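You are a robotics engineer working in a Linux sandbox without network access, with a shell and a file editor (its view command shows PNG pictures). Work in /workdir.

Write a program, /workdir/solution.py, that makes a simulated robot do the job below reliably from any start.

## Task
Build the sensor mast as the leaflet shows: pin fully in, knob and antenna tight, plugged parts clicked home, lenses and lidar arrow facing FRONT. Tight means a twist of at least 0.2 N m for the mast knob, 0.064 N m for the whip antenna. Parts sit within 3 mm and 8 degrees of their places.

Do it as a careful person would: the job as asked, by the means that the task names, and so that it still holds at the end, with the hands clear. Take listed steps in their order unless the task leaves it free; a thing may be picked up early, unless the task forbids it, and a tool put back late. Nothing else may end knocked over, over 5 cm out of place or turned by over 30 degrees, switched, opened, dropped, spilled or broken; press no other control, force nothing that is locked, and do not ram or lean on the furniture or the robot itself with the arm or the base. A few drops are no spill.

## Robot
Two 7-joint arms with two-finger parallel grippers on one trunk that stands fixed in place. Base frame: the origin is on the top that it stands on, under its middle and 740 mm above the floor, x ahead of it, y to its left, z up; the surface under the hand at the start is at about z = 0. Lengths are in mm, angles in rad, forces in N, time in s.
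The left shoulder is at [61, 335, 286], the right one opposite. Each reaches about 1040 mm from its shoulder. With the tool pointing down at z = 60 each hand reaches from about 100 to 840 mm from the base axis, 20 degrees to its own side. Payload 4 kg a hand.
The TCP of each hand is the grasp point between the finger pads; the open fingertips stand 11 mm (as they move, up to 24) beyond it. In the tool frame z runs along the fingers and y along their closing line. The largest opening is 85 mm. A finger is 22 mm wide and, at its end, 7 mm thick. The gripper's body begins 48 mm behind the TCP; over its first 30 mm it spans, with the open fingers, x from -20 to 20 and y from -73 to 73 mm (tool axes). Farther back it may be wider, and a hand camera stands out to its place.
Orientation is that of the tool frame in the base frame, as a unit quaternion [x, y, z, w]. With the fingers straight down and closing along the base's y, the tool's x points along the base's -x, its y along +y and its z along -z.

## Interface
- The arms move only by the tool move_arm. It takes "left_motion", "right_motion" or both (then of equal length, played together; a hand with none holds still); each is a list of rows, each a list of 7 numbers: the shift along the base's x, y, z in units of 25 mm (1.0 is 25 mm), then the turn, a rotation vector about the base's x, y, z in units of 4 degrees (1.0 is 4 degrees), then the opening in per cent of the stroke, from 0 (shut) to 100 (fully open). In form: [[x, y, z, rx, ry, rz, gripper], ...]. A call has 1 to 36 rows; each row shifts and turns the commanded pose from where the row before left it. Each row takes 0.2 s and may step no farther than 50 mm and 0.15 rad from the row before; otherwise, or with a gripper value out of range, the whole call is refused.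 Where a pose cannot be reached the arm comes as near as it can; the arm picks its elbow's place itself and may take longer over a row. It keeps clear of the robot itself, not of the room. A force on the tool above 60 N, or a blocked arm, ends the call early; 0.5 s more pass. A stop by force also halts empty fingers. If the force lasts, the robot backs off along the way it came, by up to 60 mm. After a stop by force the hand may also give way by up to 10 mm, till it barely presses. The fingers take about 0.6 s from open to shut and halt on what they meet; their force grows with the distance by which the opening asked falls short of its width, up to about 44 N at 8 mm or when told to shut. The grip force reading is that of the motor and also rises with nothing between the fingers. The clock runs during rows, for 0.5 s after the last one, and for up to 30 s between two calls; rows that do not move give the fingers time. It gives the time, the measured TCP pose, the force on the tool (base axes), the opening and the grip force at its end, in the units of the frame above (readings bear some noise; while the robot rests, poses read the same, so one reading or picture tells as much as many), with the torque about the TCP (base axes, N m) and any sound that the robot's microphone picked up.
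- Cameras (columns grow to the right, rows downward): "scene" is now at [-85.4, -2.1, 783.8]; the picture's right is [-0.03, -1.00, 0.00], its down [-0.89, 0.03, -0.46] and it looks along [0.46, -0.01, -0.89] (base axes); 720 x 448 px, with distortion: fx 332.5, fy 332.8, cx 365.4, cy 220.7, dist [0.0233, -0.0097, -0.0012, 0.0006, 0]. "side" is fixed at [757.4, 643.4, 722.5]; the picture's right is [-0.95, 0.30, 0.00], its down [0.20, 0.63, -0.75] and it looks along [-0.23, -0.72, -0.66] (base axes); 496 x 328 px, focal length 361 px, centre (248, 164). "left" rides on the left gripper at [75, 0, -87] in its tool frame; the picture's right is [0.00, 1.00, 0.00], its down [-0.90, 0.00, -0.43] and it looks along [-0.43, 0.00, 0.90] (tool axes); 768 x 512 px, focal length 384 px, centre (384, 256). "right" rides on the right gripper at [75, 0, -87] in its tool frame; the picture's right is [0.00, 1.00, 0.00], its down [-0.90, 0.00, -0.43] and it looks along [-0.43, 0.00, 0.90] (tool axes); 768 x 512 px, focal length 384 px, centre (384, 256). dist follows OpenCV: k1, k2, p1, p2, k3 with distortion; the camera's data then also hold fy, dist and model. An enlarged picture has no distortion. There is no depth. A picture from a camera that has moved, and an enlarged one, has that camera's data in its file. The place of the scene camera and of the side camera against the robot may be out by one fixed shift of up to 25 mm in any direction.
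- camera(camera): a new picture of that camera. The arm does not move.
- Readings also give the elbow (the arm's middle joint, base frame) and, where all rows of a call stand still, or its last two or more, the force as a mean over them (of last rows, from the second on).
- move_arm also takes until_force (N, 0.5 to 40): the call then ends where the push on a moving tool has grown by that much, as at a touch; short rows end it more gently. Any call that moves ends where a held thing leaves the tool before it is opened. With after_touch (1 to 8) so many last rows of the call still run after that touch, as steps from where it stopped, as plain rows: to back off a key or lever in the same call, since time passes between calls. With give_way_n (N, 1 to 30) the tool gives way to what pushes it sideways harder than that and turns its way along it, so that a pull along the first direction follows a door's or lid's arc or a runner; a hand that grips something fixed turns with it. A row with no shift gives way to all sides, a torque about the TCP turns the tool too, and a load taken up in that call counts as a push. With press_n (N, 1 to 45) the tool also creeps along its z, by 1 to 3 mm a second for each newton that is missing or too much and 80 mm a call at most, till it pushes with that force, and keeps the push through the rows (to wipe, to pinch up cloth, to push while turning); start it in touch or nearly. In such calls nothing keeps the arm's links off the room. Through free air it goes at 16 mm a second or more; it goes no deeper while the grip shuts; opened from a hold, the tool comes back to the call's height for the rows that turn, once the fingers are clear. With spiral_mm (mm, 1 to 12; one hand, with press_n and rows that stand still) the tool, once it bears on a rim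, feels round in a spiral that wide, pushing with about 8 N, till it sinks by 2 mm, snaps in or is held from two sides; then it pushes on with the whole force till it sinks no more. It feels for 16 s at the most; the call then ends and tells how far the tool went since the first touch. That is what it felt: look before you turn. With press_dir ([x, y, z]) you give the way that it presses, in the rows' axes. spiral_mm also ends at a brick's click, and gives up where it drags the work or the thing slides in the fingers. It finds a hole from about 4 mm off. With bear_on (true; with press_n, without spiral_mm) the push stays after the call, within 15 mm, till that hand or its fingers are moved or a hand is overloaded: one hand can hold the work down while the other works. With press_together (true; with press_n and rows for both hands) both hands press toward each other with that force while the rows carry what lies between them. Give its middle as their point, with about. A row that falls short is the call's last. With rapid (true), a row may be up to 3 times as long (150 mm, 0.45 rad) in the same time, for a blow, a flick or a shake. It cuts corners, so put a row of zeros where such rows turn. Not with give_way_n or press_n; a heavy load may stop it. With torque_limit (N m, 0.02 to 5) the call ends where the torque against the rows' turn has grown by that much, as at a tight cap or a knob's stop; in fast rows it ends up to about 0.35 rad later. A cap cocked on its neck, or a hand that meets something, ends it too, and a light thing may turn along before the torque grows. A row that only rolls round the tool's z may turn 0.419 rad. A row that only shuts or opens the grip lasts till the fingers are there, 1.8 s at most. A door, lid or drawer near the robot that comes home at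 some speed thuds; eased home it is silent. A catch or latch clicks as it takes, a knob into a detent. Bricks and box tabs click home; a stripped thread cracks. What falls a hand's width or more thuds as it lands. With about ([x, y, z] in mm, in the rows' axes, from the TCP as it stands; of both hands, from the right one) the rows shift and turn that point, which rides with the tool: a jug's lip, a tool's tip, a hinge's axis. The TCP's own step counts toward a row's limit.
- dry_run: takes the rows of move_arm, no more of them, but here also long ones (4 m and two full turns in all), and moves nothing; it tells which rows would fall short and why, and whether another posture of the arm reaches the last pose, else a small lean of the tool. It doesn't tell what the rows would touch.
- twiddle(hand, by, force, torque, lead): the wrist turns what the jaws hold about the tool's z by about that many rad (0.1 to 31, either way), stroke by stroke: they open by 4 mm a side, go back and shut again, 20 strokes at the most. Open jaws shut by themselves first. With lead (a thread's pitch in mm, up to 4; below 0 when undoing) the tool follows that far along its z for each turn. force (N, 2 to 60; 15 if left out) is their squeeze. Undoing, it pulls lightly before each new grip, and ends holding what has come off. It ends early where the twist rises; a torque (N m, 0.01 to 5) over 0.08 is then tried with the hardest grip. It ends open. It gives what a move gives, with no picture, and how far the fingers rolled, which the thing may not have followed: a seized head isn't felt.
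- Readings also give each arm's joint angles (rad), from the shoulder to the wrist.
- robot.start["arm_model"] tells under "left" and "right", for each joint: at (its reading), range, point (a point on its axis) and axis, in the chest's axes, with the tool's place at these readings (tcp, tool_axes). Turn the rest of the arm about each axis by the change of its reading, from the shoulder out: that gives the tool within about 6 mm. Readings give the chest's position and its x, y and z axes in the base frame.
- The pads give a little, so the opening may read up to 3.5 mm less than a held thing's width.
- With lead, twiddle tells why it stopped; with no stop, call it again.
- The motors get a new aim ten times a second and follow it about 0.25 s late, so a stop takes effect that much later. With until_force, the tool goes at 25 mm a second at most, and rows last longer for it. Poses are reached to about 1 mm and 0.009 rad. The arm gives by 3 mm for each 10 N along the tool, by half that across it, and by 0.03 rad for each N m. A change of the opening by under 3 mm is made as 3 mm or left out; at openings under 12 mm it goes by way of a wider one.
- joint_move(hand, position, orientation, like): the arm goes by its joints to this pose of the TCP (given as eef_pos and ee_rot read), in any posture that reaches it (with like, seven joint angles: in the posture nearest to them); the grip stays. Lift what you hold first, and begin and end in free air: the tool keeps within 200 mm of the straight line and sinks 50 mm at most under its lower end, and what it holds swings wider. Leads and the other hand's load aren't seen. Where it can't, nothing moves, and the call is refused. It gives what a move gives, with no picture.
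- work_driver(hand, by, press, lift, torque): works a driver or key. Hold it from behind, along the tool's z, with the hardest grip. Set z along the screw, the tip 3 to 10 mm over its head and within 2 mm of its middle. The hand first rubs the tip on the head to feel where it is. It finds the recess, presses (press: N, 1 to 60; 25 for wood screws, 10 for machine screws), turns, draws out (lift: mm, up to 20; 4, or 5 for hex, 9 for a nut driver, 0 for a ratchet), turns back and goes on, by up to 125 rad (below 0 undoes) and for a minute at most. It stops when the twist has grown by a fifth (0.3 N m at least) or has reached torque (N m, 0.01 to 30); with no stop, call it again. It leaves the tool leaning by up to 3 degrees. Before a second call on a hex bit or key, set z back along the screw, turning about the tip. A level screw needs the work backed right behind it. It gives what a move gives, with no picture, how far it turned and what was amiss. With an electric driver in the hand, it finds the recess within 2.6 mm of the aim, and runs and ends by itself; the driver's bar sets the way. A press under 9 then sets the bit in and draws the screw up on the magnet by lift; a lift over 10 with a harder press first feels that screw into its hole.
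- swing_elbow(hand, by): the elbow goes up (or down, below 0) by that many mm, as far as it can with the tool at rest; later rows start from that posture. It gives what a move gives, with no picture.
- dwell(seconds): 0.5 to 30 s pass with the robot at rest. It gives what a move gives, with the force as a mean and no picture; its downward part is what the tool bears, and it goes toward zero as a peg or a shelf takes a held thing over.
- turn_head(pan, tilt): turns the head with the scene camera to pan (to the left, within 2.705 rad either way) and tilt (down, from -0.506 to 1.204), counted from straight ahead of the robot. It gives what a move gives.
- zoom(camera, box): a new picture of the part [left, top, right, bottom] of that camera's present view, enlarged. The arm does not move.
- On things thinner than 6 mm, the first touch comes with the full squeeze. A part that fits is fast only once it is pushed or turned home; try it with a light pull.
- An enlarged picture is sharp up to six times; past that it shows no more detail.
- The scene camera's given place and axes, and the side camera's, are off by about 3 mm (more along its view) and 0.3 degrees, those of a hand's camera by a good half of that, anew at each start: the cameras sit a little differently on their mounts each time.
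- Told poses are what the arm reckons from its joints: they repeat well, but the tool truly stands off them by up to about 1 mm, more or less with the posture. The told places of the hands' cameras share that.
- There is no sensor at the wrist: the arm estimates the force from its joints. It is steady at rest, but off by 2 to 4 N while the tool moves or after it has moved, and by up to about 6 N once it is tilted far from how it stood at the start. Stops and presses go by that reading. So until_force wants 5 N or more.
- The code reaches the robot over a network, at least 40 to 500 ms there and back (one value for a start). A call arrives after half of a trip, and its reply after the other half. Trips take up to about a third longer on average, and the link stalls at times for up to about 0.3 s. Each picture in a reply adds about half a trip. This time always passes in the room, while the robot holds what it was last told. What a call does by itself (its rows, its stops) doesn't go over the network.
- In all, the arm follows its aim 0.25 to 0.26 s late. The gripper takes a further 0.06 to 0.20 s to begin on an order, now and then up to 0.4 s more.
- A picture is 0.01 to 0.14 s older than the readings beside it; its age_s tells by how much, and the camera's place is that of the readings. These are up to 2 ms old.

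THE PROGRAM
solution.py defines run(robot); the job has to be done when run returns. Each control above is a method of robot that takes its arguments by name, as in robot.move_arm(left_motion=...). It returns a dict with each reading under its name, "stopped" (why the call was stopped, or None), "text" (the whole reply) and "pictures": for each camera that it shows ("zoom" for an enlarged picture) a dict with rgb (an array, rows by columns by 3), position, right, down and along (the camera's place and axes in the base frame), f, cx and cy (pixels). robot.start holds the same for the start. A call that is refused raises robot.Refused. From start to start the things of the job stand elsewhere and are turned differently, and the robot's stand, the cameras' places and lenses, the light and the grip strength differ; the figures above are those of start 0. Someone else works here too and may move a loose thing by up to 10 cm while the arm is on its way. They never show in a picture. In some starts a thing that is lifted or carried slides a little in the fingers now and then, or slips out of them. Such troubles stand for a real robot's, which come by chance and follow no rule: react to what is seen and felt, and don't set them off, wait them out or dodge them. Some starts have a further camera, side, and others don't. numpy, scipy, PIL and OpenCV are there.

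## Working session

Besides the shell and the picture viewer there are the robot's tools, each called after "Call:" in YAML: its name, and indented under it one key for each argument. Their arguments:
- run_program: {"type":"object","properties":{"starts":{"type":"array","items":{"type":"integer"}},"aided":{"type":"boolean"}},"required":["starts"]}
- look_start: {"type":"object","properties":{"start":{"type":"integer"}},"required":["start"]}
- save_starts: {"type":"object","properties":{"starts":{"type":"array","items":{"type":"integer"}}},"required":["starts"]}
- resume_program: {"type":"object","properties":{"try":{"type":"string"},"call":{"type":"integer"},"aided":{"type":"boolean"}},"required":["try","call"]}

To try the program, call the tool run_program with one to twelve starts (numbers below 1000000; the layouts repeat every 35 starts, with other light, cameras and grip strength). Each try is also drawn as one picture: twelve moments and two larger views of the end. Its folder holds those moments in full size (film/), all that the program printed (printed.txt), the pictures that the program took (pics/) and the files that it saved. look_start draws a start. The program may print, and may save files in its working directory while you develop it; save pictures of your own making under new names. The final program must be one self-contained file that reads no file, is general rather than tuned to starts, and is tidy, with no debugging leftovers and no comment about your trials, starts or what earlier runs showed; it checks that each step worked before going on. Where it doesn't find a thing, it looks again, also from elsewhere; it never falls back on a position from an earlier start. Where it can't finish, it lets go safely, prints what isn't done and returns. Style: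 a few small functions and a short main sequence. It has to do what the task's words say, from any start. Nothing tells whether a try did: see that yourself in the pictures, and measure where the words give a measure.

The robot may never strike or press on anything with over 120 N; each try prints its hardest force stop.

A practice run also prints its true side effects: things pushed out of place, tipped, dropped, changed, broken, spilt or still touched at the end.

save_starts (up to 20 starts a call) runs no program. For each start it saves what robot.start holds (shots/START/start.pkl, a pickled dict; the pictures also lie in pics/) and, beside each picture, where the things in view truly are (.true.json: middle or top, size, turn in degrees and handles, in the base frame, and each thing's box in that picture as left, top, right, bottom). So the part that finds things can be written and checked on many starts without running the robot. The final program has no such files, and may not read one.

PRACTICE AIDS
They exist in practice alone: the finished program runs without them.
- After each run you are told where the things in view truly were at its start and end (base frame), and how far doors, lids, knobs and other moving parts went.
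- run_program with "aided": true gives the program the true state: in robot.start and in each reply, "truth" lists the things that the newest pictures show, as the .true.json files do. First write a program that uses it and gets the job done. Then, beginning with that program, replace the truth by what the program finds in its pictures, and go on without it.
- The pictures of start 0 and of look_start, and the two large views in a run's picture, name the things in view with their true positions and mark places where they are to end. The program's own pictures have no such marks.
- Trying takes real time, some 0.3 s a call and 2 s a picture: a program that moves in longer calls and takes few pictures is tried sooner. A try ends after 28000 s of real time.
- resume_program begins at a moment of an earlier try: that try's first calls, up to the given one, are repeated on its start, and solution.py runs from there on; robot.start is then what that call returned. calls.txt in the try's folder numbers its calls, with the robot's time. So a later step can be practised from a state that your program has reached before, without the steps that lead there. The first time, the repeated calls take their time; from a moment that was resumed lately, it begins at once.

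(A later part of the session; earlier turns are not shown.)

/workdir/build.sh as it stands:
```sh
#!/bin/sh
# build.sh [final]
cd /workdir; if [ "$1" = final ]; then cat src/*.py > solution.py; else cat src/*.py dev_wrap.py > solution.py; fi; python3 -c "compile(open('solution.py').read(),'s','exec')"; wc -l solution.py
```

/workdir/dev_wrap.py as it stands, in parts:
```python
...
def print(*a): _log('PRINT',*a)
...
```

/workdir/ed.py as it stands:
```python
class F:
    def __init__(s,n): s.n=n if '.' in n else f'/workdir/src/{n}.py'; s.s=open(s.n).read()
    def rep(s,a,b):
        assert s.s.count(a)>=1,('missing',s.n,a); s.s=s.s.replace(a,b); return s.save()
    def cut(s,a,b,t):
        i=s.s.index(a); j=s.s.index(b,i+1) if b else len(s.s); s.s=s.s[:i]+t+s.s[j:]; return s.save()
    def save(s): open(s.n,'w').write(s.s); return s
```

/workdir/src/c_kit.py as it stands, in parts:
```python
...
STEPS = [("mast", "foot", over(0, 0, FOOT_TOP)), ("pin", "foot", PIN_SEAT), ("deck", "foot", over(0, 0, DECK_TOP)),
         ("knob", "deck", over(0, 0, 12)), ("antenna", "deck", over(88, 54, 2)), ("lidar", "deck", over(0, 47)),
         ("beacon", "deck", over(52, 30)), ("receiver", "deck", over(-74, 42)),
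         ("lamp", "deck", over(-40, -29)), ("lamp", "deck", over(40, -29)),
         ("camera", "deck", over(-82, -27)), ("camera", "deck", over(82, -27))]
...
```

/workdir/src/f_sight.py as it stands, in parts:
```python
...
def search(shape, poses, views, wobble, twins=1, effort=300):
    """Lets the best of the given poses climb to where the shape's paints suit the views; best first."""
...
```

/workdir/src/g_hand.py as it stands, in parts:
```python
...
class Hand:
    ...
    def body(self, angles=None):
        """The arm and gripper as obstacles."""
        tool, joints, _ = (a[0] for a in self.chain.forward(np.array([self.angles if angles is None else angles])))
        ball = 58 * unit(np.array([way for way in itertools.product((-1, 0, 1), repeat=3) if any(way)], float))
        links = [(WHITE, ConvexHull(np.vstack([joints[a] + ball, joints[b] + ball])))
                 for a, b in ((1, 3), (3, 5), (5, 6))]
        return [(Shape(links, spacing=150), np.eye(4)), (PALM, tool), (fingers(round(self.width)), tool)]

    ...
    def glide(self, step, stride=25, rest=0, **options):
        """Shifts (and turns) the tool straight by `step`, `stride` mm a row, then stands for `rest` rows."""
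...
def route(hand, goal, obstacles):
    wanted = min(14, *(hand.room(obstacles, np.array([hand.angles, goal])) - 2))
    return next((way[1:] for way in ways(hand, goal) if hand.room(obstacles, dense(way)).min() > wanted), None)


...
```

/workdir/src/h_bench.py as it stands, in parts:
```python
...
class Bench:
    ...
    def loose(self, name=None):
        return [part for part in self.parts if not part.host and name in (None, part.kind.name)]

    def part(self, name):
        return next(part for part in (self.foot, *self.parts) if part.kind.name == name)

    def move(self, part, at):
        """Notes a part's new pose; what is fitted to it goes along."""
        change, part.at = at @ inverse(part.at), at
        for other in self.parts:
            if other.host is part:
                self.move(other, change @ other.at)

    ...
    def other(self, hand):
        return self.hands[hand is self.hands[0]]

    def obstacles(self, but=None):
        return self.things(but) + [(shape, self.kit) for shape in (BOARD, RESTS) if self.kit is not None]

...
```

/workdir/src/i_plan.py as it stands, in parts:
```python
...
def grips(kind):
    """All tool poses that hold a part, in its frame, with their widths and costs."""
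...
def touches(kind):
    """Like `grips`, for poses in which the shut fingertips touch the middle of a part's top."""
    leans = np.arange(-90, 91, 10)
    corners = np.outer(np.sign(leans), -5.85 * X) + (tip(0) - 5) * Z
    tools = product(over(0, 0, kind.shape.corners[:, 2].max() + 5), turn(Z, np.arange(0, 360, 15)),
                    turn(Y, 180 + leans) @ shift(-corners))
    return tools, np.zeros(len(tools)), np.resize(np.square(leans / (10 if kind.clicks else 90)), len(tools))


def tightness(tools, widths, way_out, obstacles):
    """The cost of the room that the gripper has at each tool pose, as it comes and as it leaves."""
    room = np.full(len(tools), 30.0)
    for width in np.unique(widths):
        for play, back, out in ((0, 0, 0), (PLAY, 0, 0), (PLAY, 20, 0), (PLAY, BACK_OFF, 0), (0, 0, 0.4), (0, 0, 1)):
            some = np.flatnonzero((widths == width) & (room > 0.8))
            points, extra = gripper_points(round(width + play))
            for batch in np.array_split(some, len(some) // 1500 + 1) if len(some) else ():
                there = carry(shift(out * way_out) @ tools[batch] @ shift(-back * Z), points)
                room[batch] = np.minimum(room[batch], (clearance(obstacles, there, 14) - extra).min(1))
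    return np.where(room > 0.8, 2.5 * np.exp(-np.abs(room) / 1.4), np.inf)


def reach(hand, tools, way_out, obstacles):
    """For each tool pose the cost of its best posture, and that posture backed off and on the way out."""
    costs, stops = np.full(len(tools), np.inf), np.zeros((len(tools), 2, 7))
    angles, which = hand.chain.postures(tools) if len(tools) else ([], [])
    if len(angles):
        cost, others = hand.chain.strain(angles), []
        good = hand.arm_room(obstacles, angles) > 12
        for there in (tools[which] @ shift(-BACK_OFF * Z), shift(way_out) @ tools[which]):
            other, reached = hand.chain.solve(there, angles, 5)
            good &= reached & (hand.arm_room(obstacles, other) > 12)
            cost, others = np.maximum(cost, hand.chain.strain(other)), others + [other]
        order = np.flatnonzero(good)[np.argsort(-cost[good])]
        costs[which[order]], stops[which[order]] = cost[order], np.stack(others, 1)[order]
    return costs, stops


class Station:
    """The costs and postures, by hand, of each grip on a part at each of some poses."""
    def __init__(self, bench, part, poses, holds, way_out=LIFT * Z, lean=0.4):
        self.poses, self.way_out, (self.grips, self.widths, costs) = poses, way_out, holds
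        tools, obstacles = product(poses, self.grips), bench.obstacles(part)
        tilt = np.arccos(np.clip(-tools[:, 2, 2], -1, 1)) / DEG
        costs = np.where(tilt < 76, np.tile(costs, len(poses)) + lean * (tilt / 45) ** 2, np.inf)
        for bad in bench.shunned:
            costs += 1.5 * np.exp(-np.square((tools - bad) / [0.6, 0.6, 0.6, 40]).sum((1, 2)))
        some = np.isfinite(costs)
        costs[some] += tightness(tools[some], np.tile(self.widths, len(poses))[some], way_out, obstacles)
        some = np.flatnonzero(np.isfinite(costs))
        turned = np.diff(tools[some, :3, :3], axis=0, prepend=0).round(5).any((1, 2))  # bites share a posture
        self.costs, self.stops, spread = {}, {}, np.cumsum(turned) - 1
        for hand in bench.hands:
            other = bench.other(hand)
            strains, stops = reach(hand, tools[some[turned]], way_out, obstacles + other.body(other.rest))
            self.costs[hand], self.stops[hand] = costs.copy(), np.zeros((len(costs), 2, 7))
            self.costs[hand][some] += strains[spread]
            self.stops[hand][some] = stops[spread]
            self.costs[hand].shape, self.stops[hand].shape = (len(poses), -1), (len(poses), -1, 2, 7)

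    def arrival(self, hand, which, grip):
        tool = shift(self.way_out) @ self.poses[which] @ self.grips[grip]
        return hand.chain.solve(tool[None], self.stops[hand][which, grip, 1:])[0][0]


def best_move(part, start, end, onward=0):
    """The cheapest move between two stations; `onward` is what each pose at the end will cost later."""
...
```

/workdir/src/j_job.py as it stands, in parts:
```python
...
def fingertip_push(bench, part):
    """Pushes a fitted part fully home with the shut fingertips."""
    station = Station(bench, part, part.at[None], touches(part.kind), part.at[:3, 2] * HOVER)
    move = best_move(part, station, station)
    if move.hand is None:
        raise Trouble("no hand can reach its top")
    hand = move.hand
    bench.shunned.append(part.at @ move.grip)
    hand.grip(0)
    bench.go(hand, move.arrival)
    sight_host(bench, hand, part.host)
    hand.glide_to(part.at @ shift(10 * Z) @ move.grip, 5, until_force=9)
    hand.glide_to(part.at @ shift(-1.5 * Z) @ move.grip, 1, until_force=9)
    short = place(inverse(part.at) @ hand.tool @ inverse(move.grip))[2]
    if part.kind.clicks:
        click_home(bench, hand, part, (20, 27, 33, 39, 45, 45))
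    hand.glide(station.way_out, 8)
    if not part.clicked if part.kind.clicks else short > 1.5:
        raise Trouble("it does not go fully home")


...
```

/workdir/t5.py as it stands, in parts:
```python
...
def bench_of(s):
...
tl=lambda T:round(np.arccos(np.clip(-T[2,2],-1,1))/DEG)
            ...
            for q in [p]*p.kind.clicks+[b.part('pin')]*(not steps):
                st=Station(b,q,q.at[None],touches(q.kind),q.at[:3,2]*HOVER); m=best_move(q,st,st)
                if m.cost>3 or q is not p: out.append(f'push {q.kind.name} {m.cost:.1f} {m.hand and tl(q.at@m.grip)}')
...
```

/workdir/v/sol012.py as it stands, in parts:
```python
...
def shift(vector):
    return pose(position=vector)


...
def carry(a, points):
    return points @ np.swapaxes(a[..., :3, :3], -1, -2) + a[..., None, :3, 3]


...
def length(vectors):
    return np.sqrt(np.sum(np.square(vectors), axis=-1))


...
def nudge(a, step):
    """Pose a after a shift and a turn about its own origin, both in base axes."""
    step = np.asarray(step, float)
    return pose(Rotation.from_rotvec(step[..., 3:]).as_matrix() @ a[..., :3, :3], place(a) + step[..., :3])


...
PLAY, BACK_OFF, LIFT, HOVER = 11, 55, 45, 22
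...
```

```bash
cd /workdir && python3 - <<'E'
from ed import F
F('a_geom').rep('''    """Pose a after a shift and a turn about its own origin, both in base axes."""
    step = np.asarray(step, float)
''','''    """Pose a after a shift and, if the step has one, a turn about its own origin, both in base axes."""
    if step.shape[-1] == 3:
        return shift(step) @ a
''')
p=F('i_plan')
p.rep("leans = np.arange(-90, 91, 10)","leans = np.arange(0, 91, 5)")
p.rep("carry(shift(out * way_out) @ tools[batch] @ shift(-back * Z), points)","carry(nudge(tools[batch], out * way_out) @ shift(-back * Z), points)")
p.rep("def reach(hand, tools, way_out, obstacles):","def reach(hand, tools, back_off, way_out, obstacles):").rep("(tools[which] @ shift(-BACK_OFF * Z), shift(way_out) @ tools[which])","(tools[which] @ shift(-back_off * Z), nudge(tools[which], way_out))")
p.rep("reach(hand, tools[some[turned]], way_out, obstacles + other.body(other.rest))","reach(hand, tools[some[turned]], BACK_OFF * self.widths.any(), way_out,\n                                   obstacles + other.body(other.rest))")
p.rep("tool = shift(self.way_out) @ self.poses[which] @ self.grips[grip]","tool = nudge(self.poses[which] @ self.grips[grip], self.way_out)")
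j=F('j_job')
j.rep('''    """Pushes a fitted part fully home with the shut fingertips."""
    station = Station(bench, part, part.at[None], touches(part.kind), part.at[:3, 2] * HOVER)
''','''    """Pushes a fitted part fully home with the shut fingertips; to a level one they swing in from the wrist."""
    swing = np.cross(part.at[:3, 2], Z)
    way_out = np.r_[part.at[:3, 2] * (HOVER + 50 * length(swing)), 0.22 * swing]
    station = Station(bench, part, part.at[None], touches(part.kind), way_out)
''').rep("hand.glide(station.way_out, 8)","hand.glide(way_out, 8)").rep("part.at @ shift(10 * Z) @ move.grip","part.at @ shift(7 * Z) @ move.grip")
E
export OMP_NUM_THREADS=1; (timeout 560 python3 t5.py '[1,4,8,20,26,32,34]' > v/p0.txt 2>&1 & timeout 560 python3 t5.py '[11,27,29,31,33]' > v/p1.txt 2>&1; wait); cat v/p0.txt v/p1.txt; ./build.sh
```

```text
1 beac6, lamp*8, came*4, push pin inf None 33s
4 lamp*7, lamp*7, push pin 5.4 20 31s
8 lamp*12, lamp*7, lamp8, push pin 1.7 25 42s
20 lamp6, lamp*14, lamp9, push pin 5.3 20 42s
26 lamp6, push pin 2.4 25 30s
32 knob*4, beac*6, lamp*6, push pin 2.4 25 44s
34 beac6, lamp FAIL [-367.  -39.   20.], push pin 1.7 25 43s
11 knob*4, beac8, lamp*7, lamp FAIL [369.  37.  19.], came*4, push pin inf None 52s
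27 lamp FAIL [-292. -172.   20.], came*6, push pin 1.7 25 39s
29 lamp*13, lamp*7, push pin 2.4 25 40s
31 beac6, lamp*15, lamp*14, lamp8, push pin 2.4 25 65s
33 knob*3, beac*6, lamp*8, lamp*6, came*5, push pin 2.1 25 62s
1681 solution.py
```

```bash
cd /workdir && cat > t.py <<'E'
from t5 import *
for s in (1,4,0,2,6):
    b=bench_of(s)
    for n,host,seat in STEPS: p=b.loose(n)[0]; p.at=b.part(host).at@seat; p.host=b.part(host)
    q=b.part('pin'); sw=np.cross(q.at[:3,2],Z); st=Station(b,q,q.at[None],touches(q.kind),np.r_[q.at[:3,2]*72,.22*sw]); m=best_move(q,st,st)
    h=m.hand; h.readings[h.name+'_grip_width']=0; h.readings[h.name+'_joint angles']=h.rest
    print(s,m.cost,h.name,tl(q.at@m.grip),m.approach,m.arrival,len(route(h,m.arrival,b.obstacles())))
E
OMP_NUM_THREADS=1 python3 t.py; sed -i 's/q.at\[:3,2\]\*HOVER/np.r_[q.at[:3,2]*(72 if q is not p else 22),.22*np.cross(q.at[:3,2],Z)]/' t5.py
cat > lg.py <<'E'
# lg.py 'RUNGLOB' : compact log summary
import sys,glob,re
for d in sorted(glob.glob('runs/'+sys.argv[1])):
    o=[]; n=0
    for l in open(d+'/log.txt'):
        m=re.match(r'\s*#(\d+)',l); n=m[1] if m else n
        if l.startswith('PLAN'): w=l.split(); o.append(w[1][:3]+('*' if 'ASIDE' in l else '')+(w[3] if float(w[3])>9 else ''))
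        elif l.startswith(('PRINT','CRASH')): o.append(f'<<#{n} '+l[6:].strip()[:110]+'>>')
        elif l.startswith('  File'): o.append(l.strip()[-40:])
        elif "'heard'" in l: f=re.search(r"press_n': (\d+)",l); s=re.search(r"heard': '([^']*)",l)[1]; o.append('!'+f[1] if f and s=='snap' else f'#{n}{s}')
    print(d[5:],*o)
E
```

```text
1 6.907785840360874 right 20 [ 0.18  1.26  0.    0.51 -0.06  1.71 -0.18] [ 0.18  1.28  0.02  0.42 -0.04  1.57 -0.17] 1
4 4.287875800716256 right 29 [ 0.15  1.18  0.    0.77 -0.3   1.6  -0.04] [ 0.15  1.19  0.02  0.68 -0.28  1.47 -0.  ] 1
0 2.6769012880871053 right 25 [ 0.35  1.12  0.    0.88 -0.15  1.55 -0.32] [ 0.36  1.11  0.04  0.82 -0.11  1.41 -0.31] 1
2 2.397456087947362 left 25 [ 0.34  0.97  0.    1.24 -0.43  1.17 -0.91] [ 0.38  0.94  0.11  1.22 -0.31  1.11 -0.94] 1
6 1.670967653802398 left 25 [-0.12  0.71  0.    1.87 -0.67  0.74 -0.9 ] [-0.03  0.67  0.17  1.86 -0.49  0.72 -1.02] 1
```

Call:
run_program:
  starts: [1,4,8,11,13,20,27,31,34,2]
  aided: true

```text
start 1: the program ran to its end; ended at 45 s after 19 calls; force stops 0; side effects: none; picture: runs/015_start1/film.png
truly, at the start (base frame, mm): square mast middle [695.0, -335.0, 66.0], turned 90.0 degrees; lock pin middle [691.0, -80.0, 28.0], turned 90.0 degrees; sensor deck middle [517.0, -438.0, 30.0], turned 90.0 degrees; mast lidar middle [515.0, -25.0, 38.0], turned 90.0 degrees; mast knob middle [630.0, -335.0, 23.0], turned 90.0 degrees; whip antenna middle [605.0, 90.0, 47.0], turned 90.0 degrees; mast camera middle [638.0, -599.0, 21.0], turned -11.0 degrees; mast camera middle [744.0, 187.0, 21.0], turned -79.0 degrees; head lamp middle [646.0, -524.0, 22.0], turned 113.0 degrees; head lamp middle [646.0, -20.0, 22.0], turned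 134.0 degrees; position receiver middle [621.0, 136.0, 24.0], turned 173.0 degrees; status beacon middle [459.0, 126.0, 22.0], turned 55.0 degrees; mast leaflet middle [289.0, -239.0, 133.0], turned 92.0 degrees; mast foot middle [595.0, -200.0, 36.0], turned 90.0 degrees; mast kit board middle [600.0, -200.0, 15.0], turned 90.0 degrees; duster middle [456.0, -689.0, 17.0], its own corners [[428.0, -722.0, 1.0], [393.0, -599.0, 4.0], [422.0, -599.0, 1.0], [561.0, -733.0, 2.0]], 33% lying open
truly, at the end (base frame, mm): square mast middle [695.0, -335.0, 66.0], turned 90.0 degrees; lock pin middle [691.0, -80.0, 28.0], turned 90.0 degrees; sensor deck middle [517.0, -438.0, 30.0], turned 90.0 degrees; mast lidar middle [515.0, -25.0, 38.0], turned 90.0 degrees; mast knob middle [630.0, -335.0, 23.0], turned 90.0 degrees; whip antenna middle [605.0, 90.0, 47.0], turned 90.0 degrees; mast camera middle [638.0, -599.0, 21.0], turned -11.0 degrees; mast camera middle [744.0, 187.0, 21.0], turned -79.0 degrees; head lamp middle [646.0, -524.0, 22.0], turned 113.0 degrees; head lamp middle [646.0, -20.0, 22.0], turned 134.0 degrees; position receiver middle [621.0, 136.0, 24.0], turned 173.0 degrees; status beacon middle [459.0, 126.0, 22.0], turned 55.0 degrees

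start 4: the program ran to its end; ended at 35 s after 19 calls; force stops 0; side effects: none; picture: runs/015_start4/film.png
truly, at the start (base frame, mm): square mast middle [645.0, -285.0, 66.0], turned 90.0 degrees; lock pin middle [640.0, -30.0, 28.0], turned 90.0 degrees; sensor deck middle [467.0, -388.0, 30.0], turned 90.0 degrees; mast lidar middle [465.0, 25.0, 38.0], turned 90.0 degrees; mast knob middle [580.0, -285.0, 23.0], turned 90.0 degrees; whip antenna middle [555.0, 140.0, 47.0], turned 90.0 degrees; mast camera middle [575.0, -499.0, 32.0], turned -85.0 degrees; mast camera middle [654.0, 123.0, 32.0], turned 67.0 degrees; head lamp middle [562.0, -367.0, 22.0], turned 70.0 degrees; head lamp middle [700.0, 202.0, 22.0], turned -65.0 degrees; position receiver middle [517.0, 227.0, 14.0], turned 149.0 degrees; status beacon middle [457.0, 150.0, 37.0], turned 18.0 degrees; mast leaflet middle [268.0, -245.0, 133.0], turned 91.0 degrees; mast foot middle [545.0, -150.0, 36.0], turned 90.0 degrees; mast kit board middle [550.0, -150.0, 15.0], turned 90.0 degrees
truly, at the end (base frame, mm): square mast middle [645.0, -285.0, 66.0], turned 90.0 degrees; lock pin middle [640.0, -30.0, 28.0], turned 90.0 degrees; sensor deck middle [467.0, -388.0, 30.0], turned 90.0 degrees; mast lidar middle [465.0, 25.0, 38.0], turned 90.0 degrees; mast knob middle [580.0, -285.0, 23.0], turned 90.0 degrees; whip antenna middle [555.0, 140.0, 47.0], turned 90.0 degrees; mast camera middle [575.0, -499.0, 32.0], turned -85.0 degrees; mast camera middle [654.0, 123.0, 32.0], turned 67.0 degrees; head lamp middle [562.0, -367.0, 22.0], turned 70.0 degrees; head lamp middle [700.0, 202.0, 22.0], turned -65.0 degrees; position receiver middle [517.0,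 227.0, 14.0], turned 149.0 degrees; status beacon middle [457.0, 150.0, 37.0], turned 18.0 degrees

start 8: the program ran to its end; ended at 40 s after 19 calls; force stops 0; side effects: none; picture: runs/015_start8/film.png
truly, at the start (base frame, mm): square mast middle [635.0, 295.0, 66.0], turned -180.0 degrees; lock pin middle [380.0, 291.0, 28.0], turned -180.0 degrees; sensor deck middle [738.0, 117.0, 30.0], turned -180.0 degrees; mast lidar middle [325.0, 115.0, 38.0], turned -180.0 degrees; mast knob middle [635.0, 230.0, 23.0], turned -180.0 degrees; whip antenna middle [210.0, 205.0, 47.0], turned -180.0 degrees; mast camera middle [754.0, 354.0, 32.0], turned 65.0 degrees; mast camera middle [107.0, 153.0, 21.0], turned 135.0 degrees; head lamp middle [860.0, 389.0, 18.0], turned 75.0 degrees; head lamp middle [334.0, 376.0, 15.0], turned 76.0 degrees; position receiver middle [201.0, 77.0, 24.0], turned -5.0 degrees; status beacon middle [168.0, 193.0, 22.0], turned 141.0 degrees; mast leaflet middle [427.0, -92.0, 133.0], turned 177.0 degrees; mast foot middle [500.0, 195.0, 36.0], turned -180.0 degrees; mast kit board middle [500.0, 200.0, 15.0], turned -180.0 degrees
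truly, at the end (base frame, mm): square mast middle [635.0, 295.0, 66.0], turned -180.0 degrees; lock pin middle [380.0, 291.0, 28.0], turned -180.0 degrees; sensor deck middle [738.0, 117.0, 30.0], turned -180.0 degrees; mast lidar middle [325.0, 115.0, 38.0], turned -180.0 degrees; mast knob middle [635.0, 230.0, 23.0], turned -180.0 degrees; whip antenna middle [210.0, 205.0, 47.0], turned -180.0 degrees; mast camera middle [754.0, 354.0, 32.0], turned 65.0 degrees; mast camera middle [107.0, 153.0, 21.0], turned 135.0 degrees; head lamp middle [860.0, 389.0, 18.0], turned 75.0 degrees; head lamp middle [334.0, 376.0, 15.0], turned 76.0 degrees; position receiver middle [201.0, 77.0, 24.0], turned -5.0 degrees; status beacon middle [168.0, 193.0, 22.0], turned 141.0 degrees; mast leaflet middle [427.0, -92.0, 133.0], turned 177.0 degrees

start 11: the program ran to its end; ended at 35 s after 19 calls; force stops 0; side effects: none; picture: runs/015_start11/film.png
truly, at the start (base frame, mm): square mast middle [695.0, -335.0, 66.0], turned 90.0 degrees; lock pin middle [691.0, -80.0, 28.0], turned 90.0 degrees; sensor deck middle [517.0, -438.0, 30.0], turned 90.0 degrees; mast lidar middle [515.0, -25.0, 38.0], turned 90.0 degrees; mast knob middle [640.0, -323.0, 23.0], turned -103.0 degrees; whip antenna middle [605.0, 90.0, 47.0], turned 90.0 degrees; mast camera middle [718.0, -591.0, 21.0], turned -25.0 degrees; mast camera middle [745.0, -10.0, 32.0], turned -49.0 degrees; head lamp middle [639.0, -542.0, 22.0], turned 56.0 degrees; head lamp middle [558.0, 169.0, 19.0], turned 80.0 degrees; position receiver middle [463.0, 183.0, 14.0], turned -154.0 degrees; status beacon middle [506.0, 61.0, 22.0], turned -8.0 degrees; mast leaflet middle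 [287.0, -214.0, 133.0], turned 88.0 degrees; mast foot middle [595.0, -200.0, 36.0], turned 90.0 degrees; mast kit board middle [600.0, -200.0, 15.0], turned 90.0 degrees; duster middle [456.0, -689.0, 17.0], its own corners [[428.0, -722.0, 1.0], [393.0, -599.0, 4.0], [422.0, -599.0, 1.0], [561.0, -733.0, 2.0]], 33% lying open
truly, at the end (base frame, mm): square mast middle [695.0, -335.0, 66.0], turned 90.0 degrees; lock pin middle [691.0, -80.0, 28.0], turned 90.0 degrees; sensor deck middle [517.0, -438.0, 30.0], turned 90.0 degrees; mast lidar middle [515.0, -25.0, 38.0], turned 90.0 degrees; mast knob middle [640.0, -323.0, 23.0], turned -103.0 degrees; whip antenna middle [605.0, 90.0, 47.0], turned 90.0 degrees; mast camera middle [718.0, -591.0, 21.0], turned -25.0 degrees; mast camera middle [745.0, -10.0, 32.0], turned -49.0 degrees; head lamp middle [639.0, -542.0, 22.0], turned 56.0 degrees; head lamp middle [558.0, 169.0, 19.0], turned 80.0 degrees; position receiver middle [463.0, 183.0, 14.0], turned -154.0 degrees; status beacon middle [506.0, 61.0, 22.0], turned -8.0 degrees

start 13: the program ran to its end; ended at 41 s after 19 calls; force stops 0; side effects: none; picture: runs/015_start13/film.png
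truly, at the start (base frame, mm): square mast middle [695.0, -335.0, 66.0], turned 90.0 degrees; lock pin middle [691.0, -80.0, 28.0], turned 90.0 degrees; sensor deck middle [517.0, -438.0, 30.0], turned 90.0 degrees; mast lidar middle [527.0, -44.0, 38.0], turned 175.0 degrees; mast knob middle [644.0, -350.0, 23.0], turned -139.0 degrees; whip antenna middle [605.0, 90.0, 47.0], turned 90.0 degrees; mast camera middle [642.0, -427.0, 32.0], turned 101.0 degrees; mast camera middle [745.0, 60.0, 32.0], turned 52.0 degrees; head lamp middle [732.0, -549.0, 22.0], turned 120.0 degrees; head lamp middle [602.0, 26.0, 22.0], turned 60.0 degrees; position receiver middle [728.0, 155.0, 24.0], turned -149.0 degrees; status beacon middle [538.0, 153.0, 22.0], turned -17.0 degrees; mast leaflet middle [288.0, -244.0, 133.0], turned 91.0 degrees; mast foot middle [595.0, -200.0, 36.0], turned 90.0 degrees; duster middle [456.0, -689.0, 17.0], its own corners [[428.0, -722.0, 1.0], [393.0, -599.0, 4.0], [422.0, -599.0, 1.0], [561.0, -733.0, 2.0]], 33% lying open; mast kit board middle [600.0, -200.0, 15.0], turned 90.0 degrees
truly, at the end (base frame, mm): square mast middle [695.0, -335.0, 66.0], turned 90.0 degrees; lock pin middle [691.0, -80.0, 28.0], turned 90.0 degrees; sensor deck middle [517.0, -438.0, 30.0], turned 90.0 degrees; mast lidar middle [527.0, -44.0, 38.0], turned 175.0 degrees; mast knob middle [644.0, -350.0, 23.0], turned -139.0 degrees; whip antenna middle [605.0, 90.0, 47.0], turned 90.0 degrees; mast camera middle [642.0, -427.0, 32.0], turned 101.0 degrees; mast camera middle [745.0, 60.0, 32.0], turned 52.0 degrees; head lamp middle [732.0, -549.0, 22.0], turned 120.0 degrees; head lamp middle [602.0, 26.0, 22.0], turned 60.0 degrees; position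 receiver middle [728.0, 155.0, 24.0], turned -149.0 degrees; status beacon middle [538.0, 153.0, 22.0], turned -17.0 degrees

start 20: the program ran to its end; ended at 38 s after 19 calls; force stops 0; side effects: none; picture: runs/015_start20/film.png
truly, at the start (base frame, mm): square mast middle [645.0, -285.0, 66.0], turned 90.0 degrees; lock pin middle [641.0, -30.0, 28.0], turned 90.0 degrees; sensor deck middle [467.0, -388.0, 30.0], turned 90.0 degrees; mast lidar middle [465.0, 25.0, 38.0], turned 90.0 degrees; mast knob middle [580.0, -285.0, 23.0], turned 90.0 degrees; whip antenna middle [555.0, 140.0, 47.0], turned 90.0 degrees; mast camera middle [585.0, -402.0, 32.0], turned 90.0 degrees; mast camera middle [448.0, 236.0, 21.0], turned -110.0 degrees; head lamp middle [641.0, -495.0, 22.0], turned 159.0 degrees; head lamp middle [683.0, 50.0, 22.0], turned -165.0 degrees; position receiver middle [583.0, 203.0, 24.0], turned 36.0 degrees; status beacon middle [603.0, 107.0, 22.0], turned -127.0 degrees; mast foot middle [545.0, -150.0, 36.0], turned 90.0 degrees; mast kit board middle [550.0, -150.0, 15.0], turned 90.0 degrees; mast leaflet middle [260.0, -253.0, 133.0], turned 94.0 degrees; duster middle [406.0, -639.0, 17.0], its own corners [[378.0, -672.0, 1.0], [343.0, -549.0, 4.0], [372.0, -549.0, 1.0], [511.0, -683.0, 2.0]], 33% lying open
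truly, at the end (base frame, mm): square mast middle [645.0, -285.0, 66.0], turned 90.0 degrees; lock pin middle [641.0, -30.0, 28.0], turned 90.0 degrees; sensor deck middle [467.0, -388.0, 30.0], turned 90.0 degrees; mast lidar middle [465.0, 25.0, 38.0], turned 90.0 degrees; mast knob middle [580.0, -285.0, 23.0], turned 90.0 degrees; whip antenna middle [555.0, 140.0, 47.0], turned 90.0 degrees; mast camera middle [585.0, -402.0, 32.0], turned 90.0 degrees; mast camera middle [448.0, 236.0, 21.0], turned -110.0 degrees; head lamp middle [641.0, -495.0, 22.0], turned 159.0 degrees; head lamp middle [683.0, 50.0, 22.0], turned -165.0 degrees; position receiver middle [583.0, 203.0, 24.0], turned 36.0 degrees; status beacon middle [603.0, 107.0, 22.0], turned -127.0 degrees

start 27: the program ran to its end; ended at 39 s after 19 calls; force stops 0; side effects: none; picture: runs/015_start27/film.png
truly, at the start (base frame, mm): square mast middle [635.0, 295.0, 66.0], turned -180.0 degrees; lock pin middle [380.0, 291.0, 28.0], turned 180.0 degrees; sensor deck middle [738.0, 117.0, 30.0], turned 180.0 degrees; mast lidar middle [325.0, 115.0, 38.0], turned 180.0 degrees; mast knob middle [635.0, 230.0, 23.0], turned 180.0 degrees; whip antenna middle [210.0, 205.0, 47.0], turned 180.0 degrees; mast camera middle [800.0, 255.0, 32.0], turned 110.0 degrees; mast camera middle [103.0, 82.0, 20.0], turned 121.0 degrees; head lamp middle [792.0, 367.0, 20.0], turned 110.0 degrees; head lamp middle [255.0, 332.0, 22.0], turned -22.0 degrees; position receiver middle [114.0, 201.0, 13.0], turned 92.0 degrees; status beacon middle [335.0, 358.0, 22.0], turned -149.0 degrees; mast leaflet middle [448.0, -114.0, 133.0], turned -169.0 degrees; mast foot middle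 [500.0, 195.0, 36.0], turned 180.0 degrees; mast kit board middle [500.0, 200.0, 15.0], turned 180.0 degrees
truly, at the end (base frame, mm): square mast middle [635.0, 295.0, 66.0], turned -180.0 degrees; lock pin middle [380.0, 291.0, 28.0], turned 180.0 degrees; sensor deck middle [738.0, 117.0, 30.0], turned 180.0 degrees; mast lidar middle [325.0, 115.0, 38.0], turned 180.0 degrees; mast knob middle [635.0, 230.0, 23.0], turned 180.0 degrees; whip antenna middle [210.0, 205.0, 47.0], turned 180.0 degrees; mast camera middle [800.0, 255.0, 32.0], turned 110.0 degrees; mast camera middle [103.0, 82.0, 20.0], turned 121.0 degrees; head lamp middle [792.0, 367.0, 20.0], turned 110.0 degrees; head lamp middle [255.0, 332.0, 22.0], turned -22.0 degrees; position receiver middle [114.0, 201.0, 13.0], turned 92.0 degrees; status beacon middle [335.0, 358.0, 22.0], turned -149.0 degrees

start 31: the program ran to its end; ended at 42 s after 19 calls; force stops 0; side effects: none; picture: runs/015_start31/film.png
truly, at the start (base frame, mm): square mast middle [658.0, -28.0, 66.0], turned 135.0 degrees; lock pin middle [474.0, 149.0, 28.0], turned 135.0 degrees; sensor deck middle [605.0, -227.0, 30.0], turned 135.0 degrees; mast lidar middle [311.0, 64.0, 38.0], turned 135.0 degrees; mast knob middle [610.0, -97.0, 23.0], turned 138.0 degrees; whip antenna middle [293.0, 209.0, 47.0], turned 135.0 degrees; mast camera middle [736.0, -118.0, 32.0], turned -133.0 degrees; mast camera middle [347.0, 232.0, 32.0], turned 7.0 degrees; head lamp middle [848.0, -185.0, 13.0], turned -48.0 degrees; head lamp middle [307.0, 346.0, 11.0], turned -48.0 degrees; position receiver middle [485.0, 258.0, 14.0], turned -78.0 degrees; status beacon middle [269.0, 23.0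, 22.0], turned -61.0 degrees; mast leaflet middle [254.0, -196.0, 133.0], turned 127.0 degrees; mast foot middle [491.0, -4.0, 36.0], turned 135.0 degrees; mast kit board middle [495.0, 0.0, 15.0], turned 135.0 degrees
truly, at the end (base frame, mm): square mast middle [658.0, -28.0, 66.0], turned 135.0 degrees; lock pin middle [474.0, 149.0, 28.0], turned 135.0 degrees; sensor deck middle [605.0, -227.0, 30.0], turned 135.0 degrees; mast lidar middle [311.0, 64.0, 38.0], turned 135.0 degrees; mast knob middle [610.0, -97.0, 23.0], turned 138.0 degrees; whip antenna middle [293.0, 209.0, 47.0], turned 135.0 degrees; mast camera middle [736.0, -118.0, 32.0], turned -133.0 degrees; mast camera middle [347.0, 232.0, 32.0], turned 7.0 degrees; head lamp middle [848.0, -185.0, 13.0], turned -48.0 degrees; head lamp middle [307.0, 346.0, 11.0], turned -48.0 degrees; position receiver middle [485.0, 258.0, 14.0], turned -78.0 degrees; status beacon middle [269.0, 23.0, 22.0], turned -61.0 degrees; duster middle [739.0, -448.0, 17.0], its own corners [[742.0, -491.0, 1.0], [631.0, -429.0, 4.0], [651.0, -409.0, 1.0], [844.0, -404.0, 2.0]], 33% lying open

start 34: the program ran to its end; ended at 35 s after 19 calls; force stops 0; side effects: none; picture: runs/015_start34/film.png
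truly, at the start (base frame, mm): square mast middle [635.0, 295.0, 66.0], turned -180.0 degrees; lock pin middle [380.0, 291.0, 28.0], turned -180.0 degrees; sensor deck middle [738.0, 117.0, 30.0], turned -180.0 degrees; mast lidar middle [325.0, 115.0, 38.0], turned -180.0 degrees; mast knob middle [635.0, 230.0, 23.0], turned -180.0 degrees; whip antenna middle [210.0, 205.0, 47.0], turned -180.0 degrees; mast camera middle [729.0, 239.0, 32.0], turned -22.0 degrees; mast camera middle [142.0, 118.0, 32.0], turned -106.0 degrees; head lamp middle [867.0, 234.0, 20.0], turned 0.0 degrees; head lamp middle [149.0, 180.0, 22.0], turned 140.0 degrees; position receiver middle [273.0, 177.0, 24.0], turned -180.0 degrees; status beacon middle [211.0, 254.0, 22.0], turned -165.0 degrees; mast leaflet middle [392.0, -100.0, 133.0], turned -171.0 degrees; mast foot middle [500.0, 195.0, 36.0], turned -180.0 degrees; mast kit board middle [500.0, 200.0, 15.0], turned -180.0 degrees
truly, at the end (base frame, mm): square mast middle [635.0, 295.0, 66.0], turned -180.0 degrees; lock pin middle [380.0, 291.0, 28.0], turned -180.0 degrees; sensor deck middle [738.0, 117.0, 30.0], turned -180.0 degrees; mast lidar middle [325.0, 115.0, 38.0], turned -180.0 degrees; mast knob middle [635.0, 230.0, 23.0], turned -180.0 degrees; whip antenna middle [210.0, 205.0, 47.0], turned -180.0 degrees; mast camera middle [729.0, 239.0, 32.0], turned -22.0 degrees; mast camera middle [142.0, 118.0, 32.0], turned -106.0 degrees; head lamp middle [867.0, 234.0, 20.0], turned 0.0 degrees; head lamp middle [149.0, 180.0, 22.0], turned 140.0 degrees; position receiver middle [273.0, 177.0, 24.0], turned -180.0 degrees; status beacon middle [211.0, 254.0, 22.0], turned -165.0 degrees; mast leaflet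 middle [392.0, -100.0, 133.0], turned -171.0 degrees

start 2: the program ran to its end; ended at 38 s after 19 calls; force stops 0; side effects: none; picture: runs/015_start2/film.png
truly, at the start (base frame, mm): square mast middle [658.0, -28.0, 66.0], turned 135.0 degrees; lock pin middle [474.0, 149.0, 28.0], turned 135.0 degrees; sensor deck middle [605.0, -227.0, 30.0], turned 135.0 degrees; mast lidar middle [324.0, 27.0, 36.0], turned 172.0 degrees; mast knob middle [612.0, -74.0, 23.0], turned 135.0 degrees; whip antenna middle [293.0, 209.0, 47.0], turned 135.0 degrees; mast camera middle [776.0, -68.0, 32.0], turned -75.0 degrees; mast camera middle [405.0, 112.0, 32.0], turned 150.0 degrees; head lamp middle [821.0, -227.0, 11.0], turned -23.0 degrees; head lamp middle [381.0, 259.0, 22.0], turned -173.0 degrees; position receiver middle [282.0, 111.0, 24.0], turned 124.0 degrees; status beacon middle [146.0, 144.0, 22.0], turned 135.0 degrees; mast foot middle [491.0, -4.0, 36.0], turned 135.0 degrees; mast leaflet middle [244.0, -175.0, 133.0], turned 132.0 degrees; mast kit board middle [495.0, 0.0, 15.0], turned 135.0 degrees
truly, at the end (base frame, mm): square mast middle [658.0, -28.0, 66.0], turned 135.0 degrees; lock pin middle [474.0, 149.0, 28.0], turned 135.0 degrees; sensor deck middle [605.0, -227.0, 30.0], turned 135.0 degrees; mast lidar middle [324.0, 27.0, 36.0], turned 172.0 degrees; mast knob middle [612.0, -74.0, 23.0], turned 135.0 degrees; whip antenna middle [293.0, 209.0, 47.0], turned 135.0 degrees; mast camera middle [776.0, -68.0, 32.0], turned -75.0 degrees; mast camera middle [405.0, 112.0, 32.0], turned 150.0 degrees; head lamp middle [821.0, -227.0, 11.0], turned -23.0 degrees; head lamp middle [381.0, 259.0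, 22.0], turned -173.0 degrees; position receiver middle [282.0, 111.0, 24.0], turned 124.0 degrees; status beacon middle [146.0, 144.0, 22.0], turned 135.0 degrees; duster middle [739.0, -448.0, 17.0], its own corners [[742.0, -491.0, 1.0], [631.0, -429.0, 4.0], [651.0, -409.0, 1.0], [844.0, -404.0, 2.0]], 33% lying open
```

```bash
cd /workdir; python3 lg.py '015_start1' | tail -40; tail -40 runs/015_start1/log.txt; wc -l src/*.py
```

```text
015_start1 <<#18 TypeError('take_stock() takes 2 positional arguments but 3 were given')>> File "solution.py", line 1678, in run File "solution.py", line 1604, in run  "solution.py", line 1598, in look_round File "solution.py", line 1118, in survey
  #1 t2 r move_ [0.0 0.0 141.8]  p [495.7 -416.7 400.5] F [-0 2 1] w 85.1  
  #3 t4 l move_ [0.0 0.0 36.1]  p [459.2 -8.8 400.6] F [1 -0 0] w 85.1  
  #5 t13 l joint   p [380.3 570.2 430.0] F [0 -1 -1] w 85.1  
  #6 t17 r joint   p [393.2 -276.2 408.1] F [-0 2 -1] w 85.1  
  #8 t24 r joint   p [379.7 -570.3 429.8] F [1 3 3] w 85.1  
  #9 t27 l joint   p [447.7 337.9 408.7] F [-1 1 0] w 85.1  
   fit0 find_kit foot m0.68 n1 d [0.6 -2.2 -1.9] [0.0 -0.0 0.1] mid [594.3 -200.5 35.4] tilt [0]
   fit2 find_kit board m0.89 n341 d [-1.0 2.4 -0.2] [-0.0 -0.0 -0.0] mid [598.3 -198.2 5.3] tilt [0]
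  #11 t31 l joint   p [580.8 239.6 408.3] F [-2 -1 0] w 85.1  
  #13 t35 l joint   p [379.9 570.6 430.0] F [0 -0 1] w 85.1  
  #14 t38 r joint   p [505.2 -210.8 399.7] F [-1 0 1] w 85.1  
  #16 t41 r joint   p [505.5 -324.5 418.1] F [0 1 1] w 85.1  
  #18 t44 r joint   p [586.4 -436.8 408.2] F [0 2 0] w 85.1  
   fit4 find_large_things leaflet m0.84 n1 d [-1.8 -1.9 0.6] [0.0 0.0 -0.8] mid [288.7 -239.2 132.3] tilt [0]
   fit6 find_again board m0.81 n1 d [1.1 -2.2 0.5] [0.0 0.0 0.1] mid [599.4 -200.4 5.8] tilt [0]
   fit8 find_again foot m0.72 n1 d [0.4 0.5 -0.5] [0.0 -0.0 0.1] mid [594.7 -200.0 36.7] tilt [0]
CRASH TypeError('take_stock() takes 2 positional arguments but 3 were given') 
  File "solution.py", line 1678, in run
    try: _run(r)
         ~~~~^^^
  File "solution.py", line 1604, in run
    look_round(bench)
    ~~~~~~~~~~^^^^^^^
  File "solution.py", line 1598, in look_round
    aim_cameras(bench, find_kit(bench) + survey(bench) + close_views(bench, bench.foot))
                                         ~~~~~~^^^^^^^
  File "solution.py", line 1118, in survey
    take_stock(bench, views, places is SURVEYS[-1])
    ~~~~~~~~~~^^^^^^^^^^^^^^^^^^^^^^^^^^^^^^^^^^^^^

   87 src/a_geom.py
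  133 src/b_shape.py
  156 src/c_kit.py
   68 src/d_chain.py
  138 src/e_fit.py
  161 src/f_sight.py
  237 src/g_hand.py
  184 src/h_bench.py
  167 src/i_plan.py
  286 src/j_job.py
 1617 total
```

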